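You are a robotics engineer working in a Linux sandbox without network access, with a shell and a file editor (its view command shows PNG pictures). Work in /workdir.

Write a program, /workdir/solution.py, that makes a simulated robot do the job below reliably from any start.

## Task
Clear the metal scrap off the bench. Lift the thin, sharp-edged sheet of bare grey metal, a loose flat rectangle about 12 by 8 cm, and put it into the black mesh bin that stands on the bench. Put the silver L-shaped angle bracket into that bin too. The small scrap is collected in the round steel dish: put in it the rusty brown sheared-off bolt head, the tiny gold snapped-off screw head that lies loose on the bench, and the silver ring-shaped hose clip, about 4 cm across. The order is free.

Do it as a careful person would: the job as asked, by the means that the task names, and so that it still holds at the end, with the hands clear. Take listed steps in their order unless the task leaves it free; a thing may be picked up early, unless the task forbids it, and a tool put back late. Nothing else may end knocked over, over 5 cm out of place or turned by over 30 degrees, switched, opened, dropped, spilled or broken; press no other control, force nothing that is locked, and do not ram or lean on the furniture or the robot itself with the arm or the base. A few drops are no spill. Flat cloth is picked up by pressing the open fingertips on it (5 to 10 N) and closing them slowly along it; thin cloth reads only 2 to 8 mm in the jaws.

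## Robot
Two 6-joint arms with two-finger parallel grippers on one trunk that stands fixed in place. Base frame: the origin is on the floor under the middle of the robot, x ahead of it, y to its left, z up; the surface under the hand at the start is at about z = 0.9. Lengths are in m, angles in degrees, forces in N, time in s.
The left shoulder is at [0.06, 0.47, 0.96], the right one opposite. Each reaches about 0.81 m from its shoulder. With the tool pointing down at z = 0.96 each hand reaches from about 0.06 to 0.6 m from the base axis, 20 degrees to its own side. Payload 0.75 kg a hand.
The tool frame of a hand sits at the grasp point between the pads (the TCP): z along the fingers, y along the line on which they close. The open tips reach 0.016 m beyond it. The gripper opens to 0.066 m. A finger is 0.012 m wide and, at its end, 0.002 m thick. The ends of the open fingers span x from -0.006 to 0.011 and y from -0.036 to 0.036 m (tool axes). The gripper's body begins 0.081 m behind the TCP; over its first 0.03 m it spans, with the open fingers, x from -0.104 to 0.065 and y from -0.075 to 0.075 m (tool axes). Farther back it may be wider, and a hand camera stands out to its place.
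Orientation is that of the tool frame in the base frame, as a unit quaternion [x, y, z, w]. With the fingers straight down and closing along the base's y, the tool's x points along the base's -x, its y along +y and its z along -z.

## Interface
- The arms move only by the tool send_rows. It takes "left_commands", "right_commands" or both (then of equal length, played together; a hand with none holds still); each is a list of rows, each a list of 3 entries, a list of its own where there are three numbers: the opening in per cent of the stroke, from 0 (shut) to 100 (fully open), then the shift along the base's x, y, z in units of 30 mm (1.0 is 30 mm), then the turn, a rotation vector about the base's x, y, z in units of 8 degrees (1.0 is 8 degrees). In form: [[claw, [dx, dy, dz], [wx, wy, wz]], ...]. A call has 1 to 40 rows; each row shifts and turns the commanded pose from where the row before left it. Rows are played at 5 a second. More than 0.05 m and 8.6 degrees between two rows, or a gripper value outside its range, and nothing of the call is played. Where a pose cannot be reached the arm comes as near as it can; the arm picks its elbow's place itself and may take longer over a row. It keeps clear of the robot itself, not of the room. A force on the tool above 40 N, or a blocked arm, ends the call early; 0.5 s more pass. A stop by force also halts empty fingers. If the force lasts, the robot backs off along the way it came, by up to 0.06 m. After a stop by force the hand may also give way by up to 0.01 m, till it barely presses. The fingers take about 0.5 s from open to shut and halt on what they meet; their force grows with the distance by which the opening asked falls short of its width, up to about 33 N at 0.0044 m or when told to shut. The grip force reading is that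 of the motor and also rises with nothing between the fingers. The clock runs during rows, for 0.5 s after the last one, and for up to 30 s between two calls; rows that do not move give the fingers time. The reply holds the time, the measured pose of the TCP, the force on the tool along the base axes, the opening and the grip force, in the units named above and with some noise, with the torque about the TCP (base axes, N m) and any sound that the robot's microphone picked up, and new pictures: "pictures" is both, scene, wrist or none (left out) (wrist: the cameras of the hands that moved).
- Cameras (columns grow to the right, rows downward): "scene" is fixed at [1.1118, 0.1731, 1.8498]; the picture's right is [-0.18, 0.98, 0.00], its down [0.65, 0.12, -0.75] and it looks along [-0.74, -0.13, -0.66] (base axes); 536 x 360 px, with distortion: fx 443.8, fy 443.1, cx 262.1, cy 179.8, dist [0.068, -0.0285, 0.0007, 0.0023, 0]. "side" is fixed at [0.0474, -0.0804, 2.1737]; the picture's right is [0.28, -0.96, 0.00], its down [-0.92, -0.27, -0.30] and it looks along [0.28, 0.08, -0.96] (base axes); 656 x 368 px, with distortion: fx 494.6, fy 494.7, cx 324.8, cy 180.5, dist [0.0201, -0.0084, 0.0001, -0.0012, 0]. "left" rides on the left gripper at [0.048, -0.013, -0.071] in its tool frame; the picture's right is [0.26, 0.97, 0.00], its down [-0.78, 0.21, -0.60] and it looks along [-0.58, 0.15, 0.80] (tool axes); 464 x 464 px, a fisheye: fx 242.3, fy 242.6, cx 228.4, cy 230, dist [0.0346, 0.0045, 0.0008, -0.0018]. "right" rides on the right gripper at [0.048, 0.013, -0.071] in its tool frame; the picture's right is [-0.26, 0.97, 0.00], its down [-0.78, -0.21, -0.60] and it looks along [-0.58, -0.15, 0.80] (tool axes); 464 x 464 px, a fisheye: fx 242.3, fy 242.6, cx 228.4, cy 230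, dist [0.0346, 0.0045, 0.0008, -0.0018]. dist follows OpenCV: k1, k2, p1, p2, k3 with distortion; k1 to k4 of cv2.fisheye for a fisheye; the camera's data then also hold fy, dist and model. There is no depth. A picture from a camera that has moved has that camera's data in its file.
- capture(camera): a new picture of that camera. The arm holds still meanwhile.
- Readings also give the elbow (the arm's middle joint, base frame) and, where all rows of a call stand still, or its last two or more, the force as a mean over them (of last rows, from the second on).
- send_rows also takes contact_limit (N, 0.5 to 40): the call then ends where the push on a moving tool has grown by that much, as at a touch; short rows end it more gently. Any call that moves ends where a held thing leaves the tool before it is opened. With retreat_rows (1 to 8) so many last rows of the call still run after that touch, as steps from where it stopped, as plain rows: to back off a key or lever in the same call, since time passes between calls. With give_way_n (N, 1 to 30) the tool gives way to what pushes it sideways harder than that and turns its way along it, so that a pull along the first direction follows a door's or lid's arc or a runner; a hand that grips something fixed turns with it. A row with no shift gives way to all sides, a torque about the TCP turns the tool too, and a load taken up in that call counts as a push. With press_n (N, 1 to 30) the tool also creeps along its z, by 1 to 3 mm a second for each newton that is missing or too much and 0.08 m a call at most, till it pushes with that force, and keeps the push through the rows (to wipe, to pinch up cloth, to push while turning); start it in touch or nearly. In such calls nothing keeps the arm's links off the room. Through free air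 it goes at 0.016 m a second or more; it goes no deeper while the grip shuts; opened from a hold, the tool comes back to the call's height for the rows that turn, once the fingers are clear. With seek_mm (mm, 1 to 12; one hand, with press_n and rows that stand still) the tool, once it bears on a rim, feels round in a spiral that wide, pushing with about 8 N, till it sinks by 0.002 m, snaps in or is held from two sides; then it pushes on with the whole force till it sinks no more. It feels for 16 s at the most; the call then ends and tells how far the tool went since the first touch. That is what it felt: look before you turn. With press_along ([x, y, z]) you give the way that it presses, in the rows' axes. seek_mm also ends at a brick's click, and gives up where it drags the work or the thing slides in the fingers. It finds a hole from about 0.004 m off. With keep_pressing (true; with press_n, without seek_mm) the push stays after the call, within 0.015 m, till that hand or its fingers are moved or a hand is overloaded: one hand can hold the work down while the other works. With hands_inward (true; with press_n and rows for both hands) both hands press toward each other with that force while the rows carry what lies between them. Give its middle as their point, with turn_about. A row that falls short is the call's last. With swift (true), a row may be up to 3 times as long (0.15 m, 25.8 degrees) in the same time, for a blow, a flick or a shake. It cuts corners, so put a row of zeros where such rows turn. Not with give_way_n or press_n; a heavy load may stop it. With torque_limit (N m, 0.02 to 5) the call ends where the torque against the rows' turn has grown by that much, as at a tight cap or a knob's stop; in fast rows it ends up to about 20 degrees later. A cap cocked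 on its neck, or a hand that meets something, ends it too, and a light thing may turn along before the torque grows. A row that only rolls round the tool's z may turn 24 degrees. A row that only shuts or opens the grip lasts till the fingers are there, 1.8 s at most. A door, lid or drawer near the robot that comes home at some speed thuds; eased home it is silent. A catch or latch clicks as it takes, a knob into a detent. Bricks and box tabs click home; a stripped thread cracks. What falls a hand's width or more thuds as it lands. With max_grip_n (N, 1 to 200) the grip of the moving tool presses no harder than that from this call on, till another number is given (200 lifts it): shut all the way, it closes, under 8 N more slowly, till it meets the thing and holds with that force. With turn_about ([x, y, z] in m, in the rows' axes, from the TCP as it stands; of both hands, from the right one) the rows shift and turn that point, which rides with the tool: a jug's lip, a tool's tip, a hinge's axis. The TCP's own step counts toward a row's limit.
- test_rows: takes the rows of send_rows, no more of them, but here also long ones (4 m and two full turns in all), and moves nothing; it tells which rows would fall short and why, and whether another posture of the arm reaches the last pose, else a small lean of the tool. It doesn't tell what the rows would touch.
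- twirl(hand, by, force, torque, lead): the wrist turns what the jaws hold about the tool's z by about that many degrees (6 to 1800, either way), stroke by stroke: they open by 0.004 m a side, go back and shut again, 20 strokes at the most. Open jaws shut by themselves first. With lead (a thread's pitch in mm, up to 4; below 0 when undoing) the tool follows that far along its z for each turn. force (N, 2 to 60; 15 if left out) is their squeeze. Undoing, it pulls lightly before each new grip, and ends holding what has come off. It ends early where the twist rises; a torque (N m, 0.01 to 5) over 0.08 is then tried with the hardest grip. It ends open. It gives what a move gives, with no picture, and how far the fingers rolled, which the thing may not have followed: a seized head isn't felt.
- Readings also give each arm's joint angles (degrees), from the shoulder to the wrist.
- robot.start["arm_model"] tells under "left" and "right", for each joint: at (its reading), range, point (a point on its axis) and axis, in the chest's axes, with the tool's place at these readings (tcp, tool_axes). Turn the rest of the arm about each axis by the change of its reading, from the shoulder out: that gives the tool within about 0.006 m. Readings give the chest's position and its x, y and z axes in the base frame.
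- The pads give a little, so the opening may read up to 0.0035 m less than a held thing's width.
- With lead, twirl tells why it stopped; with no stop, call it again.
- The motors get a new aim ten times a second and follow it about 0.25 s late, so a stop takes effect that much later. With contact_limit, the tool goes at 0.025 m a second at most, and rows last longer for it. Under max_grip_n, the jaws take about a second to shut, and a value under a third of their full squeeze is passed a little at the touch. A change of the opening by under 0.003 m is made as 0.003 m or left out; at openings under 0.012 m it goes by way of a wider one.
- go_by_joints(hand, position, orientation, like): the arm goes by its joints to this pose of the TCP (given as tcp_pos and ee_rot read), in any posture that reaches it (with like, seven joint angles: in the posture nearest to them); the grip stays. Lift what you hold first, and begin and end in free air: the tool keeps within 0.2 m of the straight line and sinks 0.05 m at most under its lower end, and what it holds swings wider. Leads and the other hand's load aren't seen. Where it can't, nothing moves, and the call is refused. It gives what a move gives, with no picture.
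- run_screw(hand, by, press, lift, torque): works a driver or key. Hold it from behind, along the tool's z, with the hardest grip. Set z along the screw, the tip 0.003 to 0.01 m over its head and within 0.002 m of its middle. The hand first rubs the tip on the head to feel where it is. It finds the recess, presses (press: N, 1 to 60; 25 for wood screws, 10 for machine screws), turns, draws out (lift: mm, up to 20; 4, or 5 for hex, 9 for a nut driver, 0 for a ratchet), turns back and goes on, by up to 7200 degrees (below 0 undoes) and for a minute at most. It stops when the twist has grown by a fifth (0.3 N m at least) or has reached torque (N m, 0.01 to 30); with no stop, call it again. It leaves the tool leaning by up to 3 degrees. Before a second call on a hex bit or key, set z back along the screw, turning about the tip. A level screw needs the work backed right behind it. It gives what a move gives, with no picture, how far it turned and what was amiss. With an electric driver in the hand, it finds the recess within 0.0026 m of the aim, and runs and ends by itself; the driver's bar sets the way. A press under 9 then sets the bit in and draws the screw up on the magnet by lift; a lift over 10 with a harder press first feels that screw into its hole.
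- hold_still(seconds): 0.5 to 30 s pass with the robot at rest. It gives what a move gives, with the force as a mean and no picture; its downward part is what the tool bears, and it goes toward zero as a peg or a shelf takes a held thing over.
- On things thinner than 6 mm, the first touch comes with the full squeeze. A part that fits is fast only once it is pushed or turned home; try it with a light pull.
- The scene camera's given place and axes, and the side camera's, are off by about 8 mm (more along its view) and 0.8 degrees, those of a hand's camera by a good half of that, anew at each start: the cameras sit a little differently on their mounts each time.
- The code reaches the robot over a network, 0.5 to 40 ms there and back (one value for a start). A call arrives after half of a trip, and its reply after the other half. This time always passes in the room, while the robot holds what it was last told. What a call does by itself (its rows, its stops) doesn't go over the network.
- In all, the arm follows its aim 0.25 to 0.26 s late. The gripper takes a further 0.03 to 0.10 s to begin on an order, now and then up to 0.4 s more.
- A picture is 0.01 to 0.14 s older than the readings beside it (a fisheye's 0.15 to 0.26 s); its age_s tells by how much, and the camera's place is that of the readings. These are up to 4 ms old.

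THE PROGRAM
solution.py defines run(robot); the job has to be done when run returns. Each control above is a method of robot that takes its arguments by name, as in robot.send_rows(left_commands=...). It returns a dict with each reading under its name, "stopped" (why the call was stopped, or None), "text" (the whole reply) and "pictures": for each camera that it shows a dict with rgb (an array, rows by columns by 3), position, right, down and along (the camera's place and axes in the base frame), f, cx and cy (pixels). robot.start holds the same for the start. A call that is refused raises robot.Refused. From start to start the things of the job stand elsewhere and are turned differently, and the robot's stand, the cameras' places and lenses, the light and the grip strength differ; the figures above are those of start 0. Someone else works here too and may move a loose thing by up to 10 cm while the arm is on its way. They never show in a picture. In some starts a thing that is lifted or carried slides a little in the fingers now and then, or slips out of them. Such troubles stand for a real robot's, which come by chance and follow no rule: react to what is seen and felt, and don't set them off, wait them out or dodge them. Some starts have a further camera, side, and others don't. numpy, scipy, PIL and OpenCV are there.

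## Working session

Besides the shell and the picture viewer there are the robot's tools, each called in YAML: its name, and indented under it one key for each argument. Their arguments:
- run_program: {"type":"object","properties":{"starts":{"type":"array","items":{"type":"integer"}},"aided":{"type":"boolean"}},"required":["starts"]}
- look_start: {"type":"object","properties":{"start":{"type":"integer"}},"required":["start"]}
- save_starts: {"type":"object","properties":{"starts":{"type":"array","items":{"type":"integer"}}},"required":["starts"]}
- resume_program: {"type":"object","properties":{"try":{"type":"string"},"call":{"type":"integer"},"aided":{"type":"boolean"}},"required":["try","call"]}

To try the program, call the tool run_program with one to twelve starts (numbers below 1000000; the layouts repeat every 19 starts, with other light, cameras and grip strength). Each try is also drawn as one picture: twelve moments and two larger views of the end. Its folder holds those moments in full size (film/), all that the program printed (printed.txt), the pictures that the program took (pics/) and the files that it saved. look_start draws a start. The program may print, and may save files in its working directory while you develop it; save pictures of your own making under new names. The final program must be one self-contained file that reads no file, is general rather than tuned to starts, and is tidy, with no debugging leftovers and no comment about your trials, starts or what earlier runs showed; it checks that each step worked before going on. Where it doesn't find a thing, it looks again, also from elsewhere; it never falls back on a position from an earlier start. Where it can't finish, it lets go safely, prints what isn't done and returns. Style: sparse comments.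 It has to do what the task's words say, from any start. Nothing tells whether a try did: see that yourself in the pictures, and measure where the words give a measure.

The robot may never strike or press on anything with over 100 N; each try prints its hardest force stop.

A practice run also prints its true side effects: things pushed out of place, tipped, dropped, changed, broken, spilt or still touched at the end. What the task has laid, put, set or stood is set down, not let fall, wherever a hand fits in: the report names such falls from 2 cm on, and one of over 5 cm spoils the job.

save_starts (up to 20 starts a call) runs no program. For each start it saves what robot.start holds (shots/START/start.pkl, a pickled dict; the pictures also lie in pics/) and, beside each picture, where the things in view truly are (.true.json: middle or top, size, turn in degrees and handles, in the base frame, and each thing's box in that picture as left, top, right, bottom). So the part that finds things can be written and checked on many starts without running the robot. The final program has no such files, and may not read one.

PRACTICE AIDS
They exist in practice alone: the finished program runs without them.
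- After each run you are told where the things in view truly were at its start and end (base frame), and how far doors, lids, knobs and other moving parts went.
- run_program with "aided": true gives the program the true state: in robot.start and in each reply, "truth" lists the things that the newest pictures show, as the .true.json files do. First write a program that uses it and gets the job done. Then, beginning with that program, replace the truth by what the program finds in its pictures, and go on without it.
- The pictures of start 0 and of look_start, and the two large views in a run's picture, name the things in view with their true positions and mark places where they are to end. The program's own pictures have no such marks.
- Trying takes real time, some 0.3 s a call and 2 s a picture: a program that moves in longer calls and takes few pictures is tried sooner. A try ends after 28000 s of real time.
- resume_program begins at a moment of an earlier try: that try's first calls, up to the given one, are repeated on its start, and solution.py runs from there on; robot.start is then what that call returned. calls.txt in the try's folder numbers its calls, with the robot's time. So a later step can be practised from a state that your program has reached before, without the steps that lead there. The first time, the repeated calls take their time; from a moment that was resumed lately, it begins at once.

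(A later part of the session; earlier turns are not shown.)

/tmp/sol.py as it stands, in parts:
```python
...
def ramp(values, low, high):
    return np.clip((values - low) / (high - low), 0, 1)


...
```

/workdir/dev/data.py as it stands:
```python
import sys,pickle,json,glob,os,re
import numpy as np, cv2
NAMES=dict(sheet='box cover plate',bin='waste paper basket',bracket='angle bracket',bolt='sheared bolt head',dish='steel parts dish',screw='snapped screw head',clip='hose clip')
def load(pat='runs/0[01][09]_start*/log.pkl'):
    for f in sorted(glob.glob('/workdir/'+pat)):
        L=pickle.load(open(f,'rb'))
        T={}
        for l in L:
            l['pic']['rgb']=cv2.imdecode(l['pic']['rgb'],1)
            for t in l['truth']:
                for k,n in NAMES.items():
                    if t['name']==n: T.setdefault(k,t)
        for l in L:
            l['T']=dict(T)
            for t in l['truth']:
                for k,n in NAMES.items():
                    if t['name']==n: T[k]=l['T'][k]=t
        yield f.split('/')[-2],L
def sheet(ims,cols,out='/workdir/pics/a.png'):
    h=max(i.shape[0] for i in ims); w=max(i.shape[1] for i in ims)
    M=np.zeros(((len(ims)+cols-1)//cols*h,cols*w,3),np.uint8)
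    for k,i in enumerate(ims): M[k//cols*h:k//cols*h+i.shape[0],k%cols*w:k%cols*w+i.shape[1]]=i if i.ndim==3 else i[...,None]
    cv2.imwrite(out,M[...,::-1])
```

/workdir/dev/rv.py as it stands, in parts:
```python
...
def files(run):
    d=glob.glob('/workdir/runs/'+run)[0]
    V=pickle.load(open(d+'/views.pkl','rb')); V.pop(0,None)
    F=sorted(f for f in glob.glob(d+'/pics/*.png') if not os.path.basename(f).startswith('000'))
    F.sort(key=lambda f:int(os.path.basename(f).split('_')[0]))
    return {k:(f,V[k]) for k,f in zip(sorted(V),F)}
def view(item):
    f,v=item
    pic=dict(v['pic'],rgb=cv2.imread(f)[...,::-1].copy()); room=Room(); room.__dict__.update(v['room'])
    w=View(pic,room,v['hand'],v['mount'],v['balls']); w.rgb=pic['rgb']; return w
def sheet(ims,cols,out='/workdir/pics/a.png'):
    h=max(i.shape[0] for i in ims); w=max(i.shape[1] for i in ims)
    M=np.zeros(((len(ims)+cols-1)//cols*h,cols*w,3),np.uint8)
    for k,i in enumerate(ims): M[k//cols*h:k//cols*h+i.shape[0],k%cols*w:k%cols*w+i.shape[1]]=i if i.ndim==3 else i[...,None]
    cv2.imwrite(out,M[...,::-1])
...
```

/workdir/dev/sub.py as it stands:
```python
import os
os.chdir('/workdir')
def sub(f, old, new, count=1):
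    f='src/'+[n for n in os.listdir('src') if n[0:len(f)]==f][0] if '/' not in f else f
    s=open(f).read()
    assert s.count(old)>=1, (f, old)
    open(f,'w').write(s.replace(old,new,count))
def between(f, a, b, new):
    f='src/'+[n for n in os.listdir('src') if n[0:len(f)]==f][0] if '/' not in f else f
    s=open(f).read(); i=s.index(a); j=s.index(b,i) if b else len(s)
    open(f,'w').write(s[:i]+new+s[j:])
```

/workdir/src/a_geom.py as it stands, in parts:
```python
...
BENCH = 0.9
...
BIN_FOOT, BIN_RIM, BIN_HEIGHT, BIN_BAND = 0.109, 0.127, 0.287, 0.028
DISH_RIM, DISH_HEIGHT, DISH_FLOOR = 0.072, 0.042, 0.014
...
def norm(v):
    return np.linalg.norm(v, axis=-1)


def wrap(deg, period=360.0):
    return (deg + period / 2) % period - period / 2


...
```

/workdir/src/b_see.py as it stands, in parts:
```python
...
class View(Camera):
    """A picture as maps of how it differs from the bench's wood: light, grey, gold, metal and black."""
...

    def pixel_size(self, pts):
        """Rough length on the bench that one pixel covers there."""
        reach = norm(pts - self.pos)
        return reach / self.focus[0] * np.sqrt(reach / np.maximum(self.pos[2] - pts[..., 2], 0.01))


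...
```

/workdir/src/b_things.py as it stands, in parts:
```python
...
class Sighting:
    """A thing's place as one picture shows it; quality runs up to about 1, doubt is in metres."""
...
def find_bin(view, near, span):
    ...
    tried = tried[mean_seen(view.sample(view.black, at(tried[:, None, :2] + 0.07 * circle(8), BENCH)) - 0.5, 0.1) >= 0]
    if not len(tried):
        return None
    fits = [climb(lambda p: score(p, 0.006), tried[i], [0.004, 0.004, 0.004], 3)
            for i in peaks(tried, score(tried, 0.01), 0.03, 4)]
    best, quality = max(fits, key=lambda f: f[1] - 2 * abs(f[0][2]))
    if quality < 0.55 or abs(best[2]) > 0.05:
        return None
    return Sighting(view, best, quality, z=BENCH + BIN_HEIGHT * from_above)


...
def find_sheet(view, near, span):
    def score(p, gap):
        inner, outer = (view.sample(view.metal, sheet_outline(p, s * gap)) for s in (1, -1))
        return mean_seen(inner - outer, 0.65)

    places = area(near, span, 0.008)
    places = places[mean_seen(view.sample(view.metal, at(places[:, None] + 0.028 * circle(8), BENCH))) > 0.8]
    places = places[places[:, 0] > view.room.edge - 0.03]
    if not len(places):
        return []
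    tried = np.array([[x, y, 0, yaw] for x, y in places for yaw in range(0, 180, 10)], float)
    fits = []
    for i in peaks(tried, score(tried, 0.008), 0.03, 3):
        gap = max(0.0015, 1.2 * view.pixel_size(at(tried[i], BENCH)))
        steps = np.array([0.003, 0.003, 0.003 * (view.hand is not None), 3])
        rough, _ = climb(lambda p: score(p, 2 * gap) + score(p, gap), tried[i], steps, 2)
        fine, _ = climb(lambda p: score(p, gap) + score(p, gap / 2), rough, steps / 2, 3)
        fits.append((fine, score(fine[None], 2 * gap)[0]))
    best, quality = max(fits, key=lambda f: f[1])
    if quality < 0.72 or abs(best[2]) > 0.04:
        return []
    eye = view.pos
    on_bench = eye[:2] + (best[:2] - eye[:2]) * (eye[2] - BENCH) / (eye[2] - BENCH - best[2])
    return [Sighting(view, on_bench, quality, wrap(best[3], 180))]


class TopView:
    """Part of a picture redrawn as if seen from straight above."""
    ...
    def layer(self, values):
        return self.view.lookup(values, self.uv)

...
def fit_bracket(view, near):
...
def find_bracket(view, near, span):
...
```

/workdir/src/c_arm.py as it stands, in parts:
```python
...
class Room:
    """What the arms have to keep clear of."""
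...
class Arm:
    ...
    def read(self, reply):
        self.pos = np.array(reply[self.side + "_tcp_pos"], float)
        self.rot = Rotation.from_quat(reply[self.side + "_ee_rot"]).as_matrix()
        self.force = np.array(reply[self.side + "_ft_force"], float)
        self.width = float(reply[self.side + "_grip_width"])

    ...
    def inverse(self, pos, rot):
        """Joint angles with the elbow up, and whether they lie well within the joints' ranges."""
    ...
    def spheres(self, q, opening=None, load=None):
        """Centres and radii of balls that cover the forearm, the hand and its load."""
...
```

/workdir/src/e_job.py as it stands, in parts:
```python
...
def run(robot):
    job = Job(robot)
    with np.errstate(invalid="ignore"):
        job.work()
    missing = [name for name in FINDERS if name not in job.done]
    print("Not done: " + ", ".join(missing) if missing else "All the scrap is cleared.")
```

View /workdir/pics/a.png

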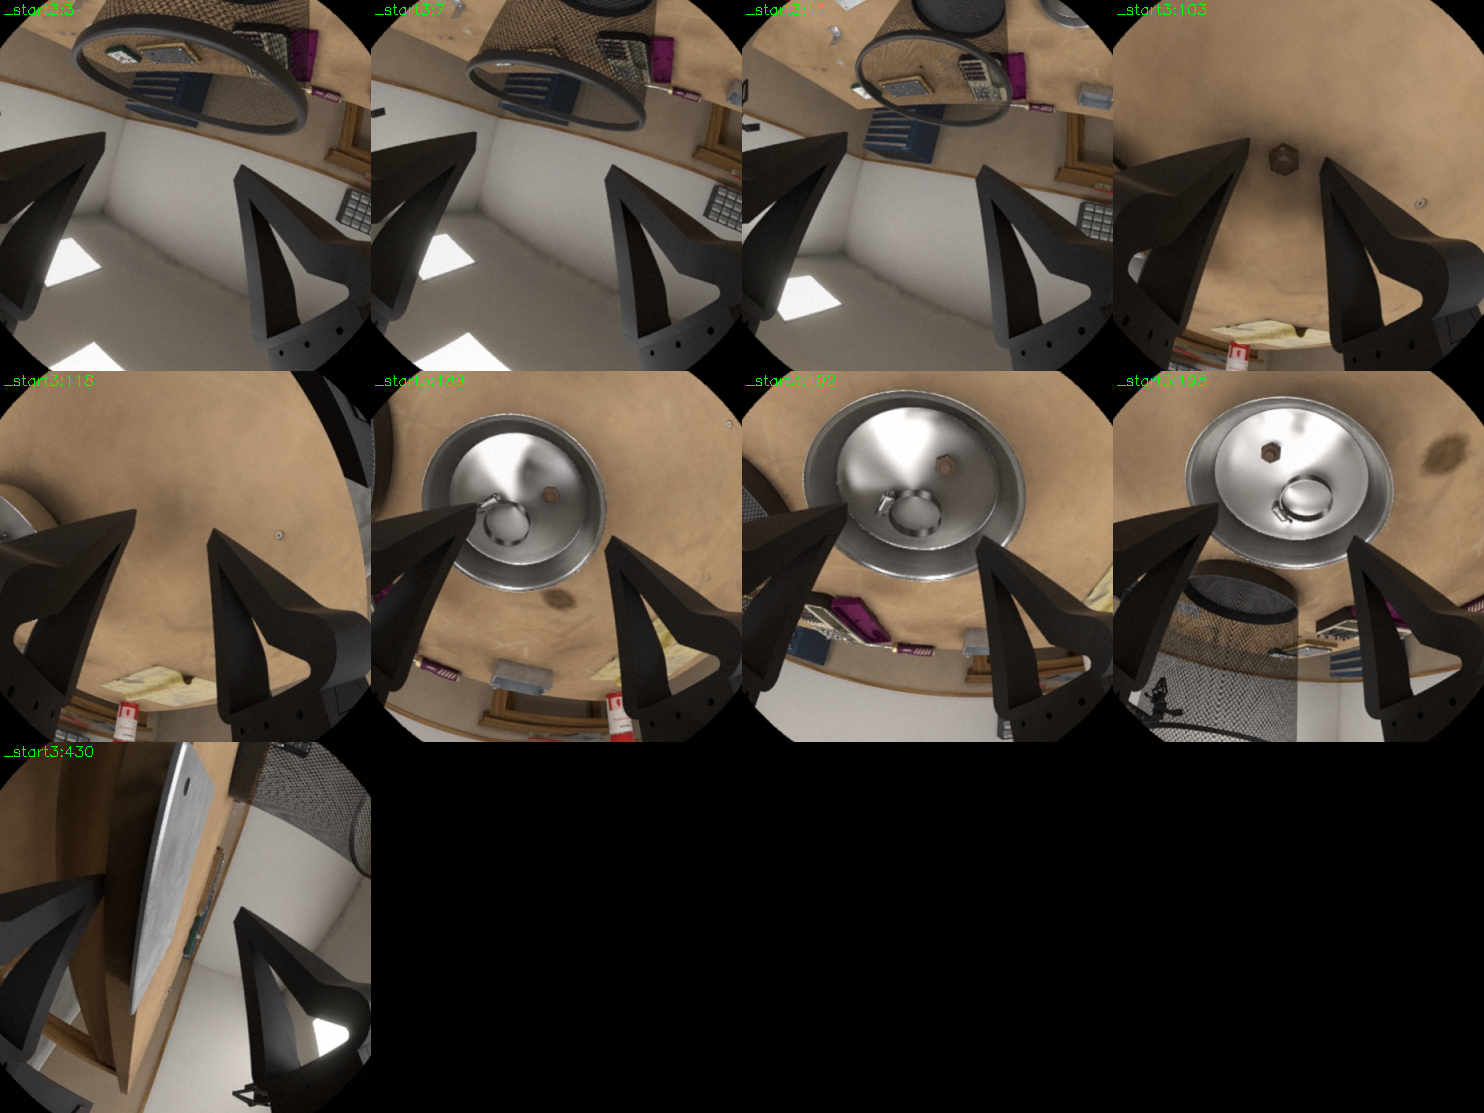

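```bash
cd /workdir && awk '$1+0>=408 && $1+0<=431' runs/016_start3/log.txt | cut -c1-100; grep -v " steady \|check bin" runs/016_start13/log.txt | tail -32 | cut -c1-150; python - <<'EOF'
import sys; sys.path.insert(0,'/workdir/dev')
from rv import *
for run in('016_start3','016_start13'):
    F=files(run)
    for k,(f,v) in F.items():
        if v['hand'] is not None and abs(v['hand'][1][2,1])>0.8 and (k<440 or run[-2:]=='13'): print(run,k,v['hand'][0],v['hand'][1][:,2],v['hand'][2])
EOF
```

```text
413 feel 35.2 [  0.2 202.8   1.6] [ 0.  -1.7 12.9]
414 feel 25.5 [  0.1 212.5   2. ] [ 0.  -1.3 12.8]
415 feel 20.2 [ -0.5 217.8   2. ] [ 0.  -1.4 12.9]
416 feel 17.6 [ -0.1 220.4   2.1] [ 0.  -1.6 12.5]
417 feel 13.9 [ -0.8 224.1   0.8] [ 0.  -1.2 11.5]
418 feel 11.0 [ -0.7 227.    0.8] [ 0.  -0.9 10.5]
419 feel 8.3 [ -0.4 229.7   1.1] [0.  0.1 8. ]
420 feel 5.6 [ -0.1 232.4   1.5] [0.  0.6 4.8]
421 feel 3.0 [  0.3 235.    1.3] [ 0.   1.3 -1.2]
422 feel 0.3 [  0.6 237.7   1.3] [ 0.   1.4 -2. ]
423 feel -2.8 [  0.5 240.8   2. ] [ 0.   1.4 -2.1]
424 feel -5.8 [  0.5 243.8   1.6] [ 0.   1.5 -1.5]
425 feel -9.1 [  0.2 247.1   1.4] [ 0.   0.4 -0.3]
431 grip sheet 0.0304
431 PRINT Setback: the jaws missed the sheet.
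468 aim screw [ 0.404  -0.1119  0.9405] [ 0.4103, -0.1111], 1.0, 0
471 aim screw [ 0.4039 -0.1089  0.9167] [ 0.4062, -0.1069], 1.0, 0
471 feel 0.3 [ -21.7 -916.7    0.6] [-2.4  4.7  0. ]
472 feel 0.2 [ -18.8 -916.6    2.2] [-2.2  3.5  0. ]
473 feel 0.1 [ -15.9 -916.5    2.9] [-1.6  0.7  0. ]
474 feel 0.0 [ -13.  -916.4    2.7] [-1.1  0.   0. ]
475 feel 0.0 [ -10.  -916.4    3.2] [-0.9 -0.3  0. ]
476 feel -0.2 [  -7.2 -916.2    6.5] [-0.9 -0.2  0. ]
479 aim screw [ 0.4022 -0.1037  0.9163] [ 0.4063, -0.1059], 1.0, 0
479 miss [ 0.6  0.2 -0.5]
480 grip screw 0.0
480 PRINT Setback: the jaws missed the screw.
484 hover screw left 10.0 [ 0.401 -0.104  0.916] 44.0 -22.0 0
494 aim screw [ 0.4022 -0.1116  0.9433] [ 0.41  , -0.1109], 1.0, 0
497 aim screw [ 0.4042 -0.107   0.9176] [ 0.4076, -0.1074], 1.0, 0
497 feel 1.2 [ -20.8 -917.6    1.8] [-1.3  2.3  0. ]
498 feel 0.3 [ -18.7 -916.7    4.2] [-1.5  2.1  0. ]
499 feel 0.2 [ -15.8 -916.6    4.6] [-1.5  1.8  0. ]
500 feel 0.0 [ -13.  -916.4    4.7] [-1.3  1.5  0. ]
501 feel -0.1 [ -10.1 -916.3    5.3] [-1.3  0.7  0. ]
502 feel -0.2 [  -7.2 -916.2    5.4] [-1.3  0.3  0. ]
503 feel -0.2 [  -4.2 -916.2    7.2] [-1.1 -0.   0. ]
504 feel -0.2 [  -1.2 -916.2    7.1] [-1. -0.  0.]
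505 feel -0.4 [   1.6 -916.     9.4] [-1.  -0.1  0. ]
506 feel -0.4 [   4.6 -916.     9.8] [-1.1 -0.1  0. ]
507 feel -0.5 [   7.5 -915.9   11.6] [-1.  -0.2  0. ]
508 feel -0.6 [  10.4 -915.8   12.2] [-1.  -0.1  0. ]
511 aim screw [ 0.4038 -0.1044  0.9159] None
511 miss [ 0.4 -0.7 -0.4]
512 grip screw 0.0
512 PRINT Setback: the jaws missed the screw.
517 PRINT Not done: screw
016_start3 413 [ 0.203 -0.064  0.903] [ 0.977  0.007 -0.215] 0.0661
016_start3 430 [ 0.244 -0.066  0.916] [ 0.977  0.005 -0.215] 0.0661
016_start13 366 [ 0.251 -0.184  0.917] [ 0.978  0.015 -0.208] 0.0661
016_start13 383 [ 0.284 -0.183  0.915] [ 0.977  0.016 -0.212] 0.0661
016_start13 386 [ 0.283 -0.184  0.914] [ 0.977  0.014 -0.214] 0.0023
```

```bash
cd /workdir && python dev/rv.py 4 1.5 120 016_start13:155-180,196,228,383-386
```

```text
(no output)
```

View /workdir/pics/a.png

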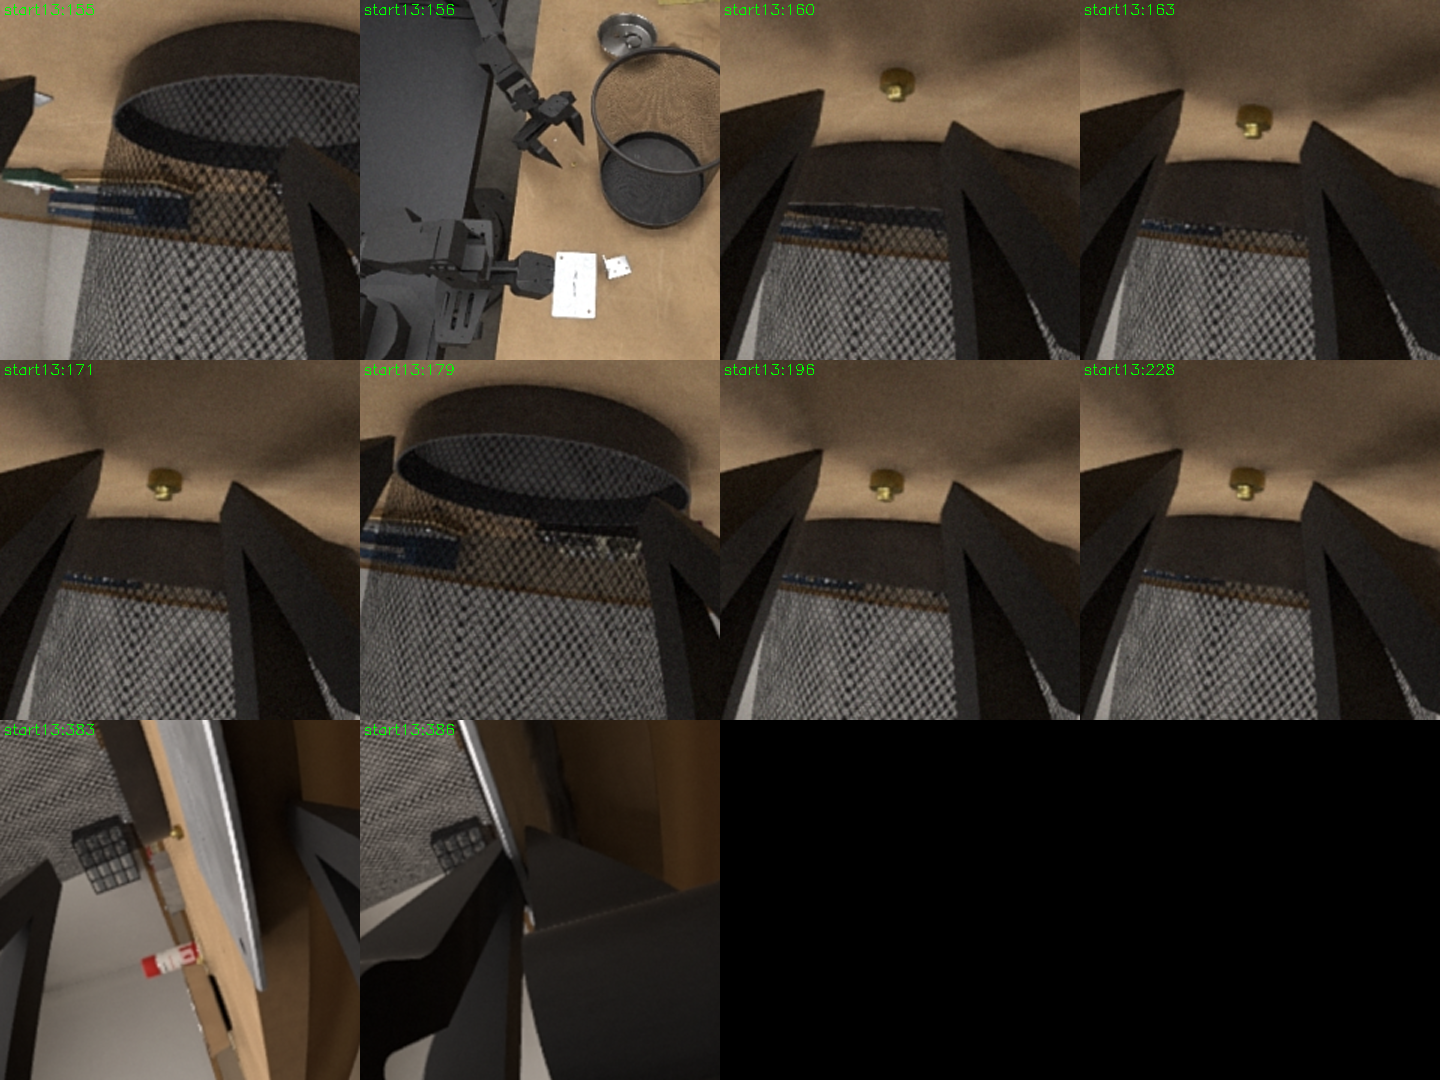

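```bash
cd /workdir && grep " sheet right\| sheet left\| drag \|eased\|grip sheet\| bin \[\|release" runs/016_start13/log.txt | grep -v check | cut -c1-110 | tail -22; cat > dev/t14.py <<'EOF'
from data import *
exec(''.join(open('/workdir/src/'+f).read() for f in('a_geom.py','b_see.py','b_things.py','c_arm.py')))
np.set_printoptions(suppress=True,linewidth=200,precision=0)
E=[]
for s in sorted(map(int,os.listdir('/workdir/shots'))):
    d=pickle.load(open(f'/workdir/shots/{s}/start.pkl','rb'))
    T={}
    for f in glob.glob(f'/workdir/shots/{s}/pics/*.true.json'):
        for t in json.load(open(f))['things']: T[t['name']]=t
    T={k:np.array(T[n]['centre'][:2]) for k,n in NAMES.items() if n in T}
    class Rb: start=d
    room=Room(); arms=[Arm(Rb,x,room) for x in('left','right')]
    balls=[b for a in arms for b in zip(*a.spheres(a.inverse(a.pos,a.rot)[0]))]
    for cam in('scene','side'):
        if cam not in d['pictures']: continue
        room.bin=None
        v=View(d['pictures'][cam],room,balls=balls); e={}
        for k,f in(('bin',find_bin),('dish',find_dish),('sheet',find_sheet)):
            r=f(v,np.array([0.3,0]),0.6); r=(r[0] if r else None) if isinstance(r,list) else r
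            e[k]=(r.xy-T[k])*1e3 if r and k in T else np.full(2,np.nan)
            if k=='bin' and r: room.bin=r.xy
        E.append([cam=='scene',norm(e['bin']),norm(e['bin']-e['dish']),norm(e['bin']-e['sheet']),norm(e['bin']-np.nanmean([e['dish'],e['sheet']],0))])
        if cam=='scene': print(s,v.pos.round(2)*100,*e.values())
E=np.array(E)
for c in(1,0): print(np.nanpercentile(E[E[:,0]==c,1:],[50,90,100],0))
EOF
python dev/t14.py
```

```text
284 bin [ 0.522 -0.184  1.272] [ 0.522 -0.184  1.232] 50.0 [ 0.581 -0.147]
287 release [-0.    -0.     0.001] [0.044 0.31  0.297]
298 sheet right [ 0.4291 -0.3639] 0.2983 1.0 0.2965
316 drag [-78.8 183.6] [-1.6 -0.8 15.7] -7.1
317 drag [-67.  144.9] [11.7 -2.8 17.7] -6.7
318 drag [-45.4 100.5] [-0.5 -8.  11.3] -7.0
319 drag [-24.4  54.3] [ -7.3 -12.9  11.9] -6.7
320 drag [-7.3 12.7] [ -4.8 -11.8  11. ] -6.9
321 drag [-1.9  2.8] [ -4.1 -13.4  10.3] -7.0
322 drag [-0.1  0.5] [ -3.1 -10.6  11.2] -6.7
323 eased [-0.4  0.4] [-12.  -11.3  11.3]
331 sheet right [ 0.3502 -0.1855] 0.2947 1.0 0.2967
349 drag [-40.4  -0. ] [ 0.   1.2 16. ] -6.5
350 drag [-19.3  -0.1] [15.   8.2 15.9] -6.5
351 drag [-5.   0.3] [15.   8.8 14.7] -6.5
352 drag [-1.4  0.4] [14.5  6.8 14.9] -6.5
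353 eased [-1.6  0.4] [-8.4 -8.3  8.4]
361 sheet right [ 0.3143 -0.1849] 0.2951 0.65 0.2965
384 grip sheet 0.0023
394 bin [ 0.52  -0.185  1.328] [ 0.56  -0.16   1.247] 60.0 [ 0.581 -0.147]
397 release [-0.     0.    -0.002] [0.037 0.297 0.252]
0 [111.  17. 185.] [-14. -13.] [ -5. -12.] [ -9. -12.]
1 [  51. -100.  200.] [-2.  8.] [-1.  8.] [-7.  2.]
2 [  6.  57. 198.] [17. -2.] [9. 7.] [13.  8.]
3 [ 30.  67. 194.] [-6. -8.] [-4. -4.] [-13.  -5.]
4 [ 10.  75. 179.] [25. -9.] [nan nan] [16. 18.]
5 [ -6.  57. 190.] [ 2. -8.] [ 3. -1.] [-3. -2.]
6 [  0.  43. 194.] [23.  3.] [12. 11.] [19. 10.]
7 [ 13.  71. 188.] [ -2. -21.] [ -4. -12.] [ -6. -19.]
8 [ 42.  60. 198.] [ -1. -18.] [ 1. -5.] [-3. -5.]
9 [ -7. -75. 183.] [27. 12.] [33. 20.] [20. 10.]
10 [-15.  50. 184.] [-7. -2.] [-3.  2.] [-16.   5.]
11 [174.  62. 215.] [-22. -28.] [  1. -18.] [  2. -23.]
12 [120. -11. 182.] [10.  3.] [22.  2.] [27.  6.]
13 [ 46. -67. 191.] [ 2. -6.] [ -1. -12.] [  1. -11.]
14 [ 21.  60. 195.] [ 7. -4.] [ 2. 16.] [ 0. 26.]
15 [ 23.  85. 225.] [7. 4.] [ 4. 21.] [ 5. 25.]
16 [ 20. -71. 196.] [-6.  9.] [-11.   9.] [nan nan]
17 [ 46.  96. 215.] [ 7. 10.] [ 7. 23.] [ 6. 29.]
18 [ -5.  46. 197.] [26. -9.] [19. -2.] [17. -1.]
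[[12. 10. 11. 11.]
 [28. 18. 26. 25.]
 [36. 25. 30. 29.]]
[[ 6.  3.  3.  3.]
 [16.  7.  6.  4.]
 [23.  8.  8.  8.]]
```

```bash
cd /workdir && python - <<'EOF'
import sys; sys.path.insert(0,'/workdir/dev')
from sub import *
sub('b_t','''    return Sighting(view, best, quality, z=BENCH + BIN_HEIGHT * from_above)''','''    return Sighting(view, view.brought_down(best), quality)''')
sub('b_t','''    eye = view.pos
    on_bench = eye[:2] + (best[:2] - eye[:2]) * (eye[2] - BENCH) / (eye[2] - BENCH - best[2])
    return [Sighting(view, on_bench, quality, wrap(best[3], 180))]''','''    return [Sighting(view, view.brought_down(best), quality, wrap(best[3], 180))]''')
sub('b_see','''    def pixel_size(self, pts):''','''    def brought_down(self, fit):
        """Where the line of sight to x, y and a height above the bench meets the bench."""
        height = self.pos[2] - BENCH
        return self.pos[:2] + (fit[:2] - self.pos[:2]) * height / (height - fit[2])

    def pixel_size(self, pts):''')
EOF
python dev/t14.py
```

```text
0 [111.  17. 185.] [-6. -9.] [ -5. -12.] [ -9. -12.]
1 [  51. -100.  200.] [-2. -2.] [-1.  8.] [-7.  2.]
2 [  6.  57. 198.] [10.  7.] [9. 7.] [13.  8.]
3 [ 30.  67. 194.] [-7. -4.] [-4. -4.] [-13.  -5.]
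4 [ 10.  75. 179.] [12. 15.] [nan nan] [16. 18.]
5 [ -6.  57. 190.] [-3. -2.] [ 3. -1.] [-3. -2.]
6 [  0.  43. 194.] [15. 11.] [12. 11.] [19. 10.]
7 [ 13.  71. 188.] [ -5. -16.] [ -4. -12.] [ -6. -19.]
8 [ 42.  60. 198.] [-3. -4.] [ 1. -5.] [-3. -5.]
9 [ -7. -75. 183.] [25. 10.] [33. 20.] [20. 10.]
10 [-15.  50. 184.] [-11.   1.] [-3.  2.] [-16.   5.]
11 [174.  62. 215.] [  1. -18.] [  1. -18.] [  2. -23.]
12 [120. -11. 182.] [22.  5.] [22.  2.] [27.  6.]
13 [ 46. -67. 191.] [  0. -13.] [ -1. -12.] [  1. -11.]
14 [ 21.  60. 195.] [-4. 20.] [ 2. 16.] [ 0. 26.]
15 [ 23.  85. 225.] [ 1. 22.] [ 4. 21.] [ 5. 25.]
16 [ 20. -71. 196.] [-11.   3.] [-11.   9.] [nan nan]
17 [ 46.  96. 215.] [ 5. 24.] [ 7. 23.] [ 6. 29.]
18 [ -5.  46. 197.] [16. -3.] [19. -2.] [17. -1.]
[[16.  3.  5.  3.]
 [23.  9.  6.  5.]
 [27. 13.  7.  7.]]
[[ 7.  2.  2.  2.]
 [15.  4.  5.  3.]
 [19.  4.  5.  3.]]
```

```bash
cd /workdir && cat > dev/t15.py <<'EOF'
from rv import *
ims=[]
for run,ks in(('016_start3',(189,192,195,249)),('016_start13',(141,144,147,150)),('016_start0',(108,161))):
    F=files(run)
    for k in ks:
        v=view(F[k]); top=TopView(v,v.room.dish,0.07,BENCH+DISH_FLOOR+0.004)
        row=[cv2.remap(v.rgb,top.uv.astype(np.float32),None,1)]
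        for m,lo,hi in((v.light,-1,1),(-v.tint,-1.2,0.3),(-v.gold,-0.2,0.3),(-(0.3*v.light+3*v.gold+0.7*v.tint),-1,1)):
            row.append(np.repeat((np.nan_to_num(ramp(top.layer(m),lo,hi))*255).astype(np.uint8)[...,None],3,-1))
        ims.append(np.vstack(row))
sheet(ims,10)
EOF
cd dev && python t15.py
```

```text
(no output)
```

View /workdir/pics/a.png

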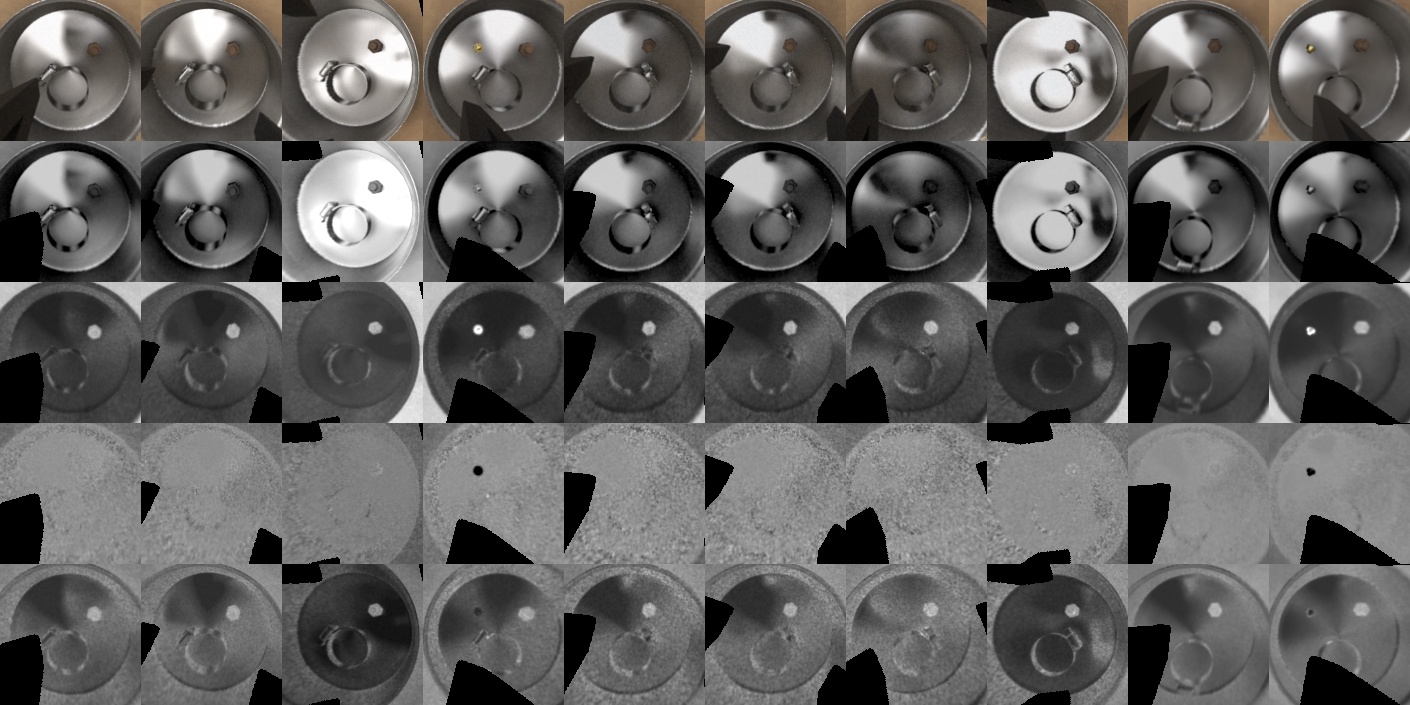

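```bash
cd /workdir && python dev/rv.py 4 0.8 0 016_start13:12,28,36,44 && cd dev && python - <<'EOF'
from rv import *
F=files('016_start13')
for k in(12,28,36,44):
    v=view(F[k]); print(k,[(s.xy,round(s.quality,2)) for s in find_bracket(v,v.hand[0],0.25)], (lambda s:(s.xy,s.quality,s.info))(fit_bracket(v,np.array([0.51,-0.33]))), v.pixel_size(np.array([0.51,-0.33,0.9])))
EOF
```

```text
12 [] (array([ 0.512, -0.32 ]), np.float64(0.05774996238128029), [np.float32(329.05173), np.float64(0.6066295582634642), np.float64(0.33612567687703065), np.float64(0.4696714008646614), 0]) 0.001382943947894492
28 [] (array([ 0.512, -0.33 ]), np.float64(0.3444595653605872), [np.float32(340.89767), np.float64(0.5023794354132886), np.float64(0.796274827874225), np.float64(0.7812313591082072), 0]) 0.001344324139036394
36 [] (array([ 0.498, -0.326]), np.float64(0.07296000736936363), [np.float32(222.56136), np.float64(0.5581072671072823), np.float64(0.4872215526729988), np.float64(0.44771306654986215), 0]) 0.001527788294530803
44 [(array([ 0.51 , -0.327]), np.float64(0.84))] (array([ 0.51 , -0.326]), np.float64(0.8366539115867381), [np.float32(597.14), np.float64(0.9133015084773937), np.float64(0.8935299196105072), np.float64(0.9898396116314512), 0]) 0.0015078837745715775
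```

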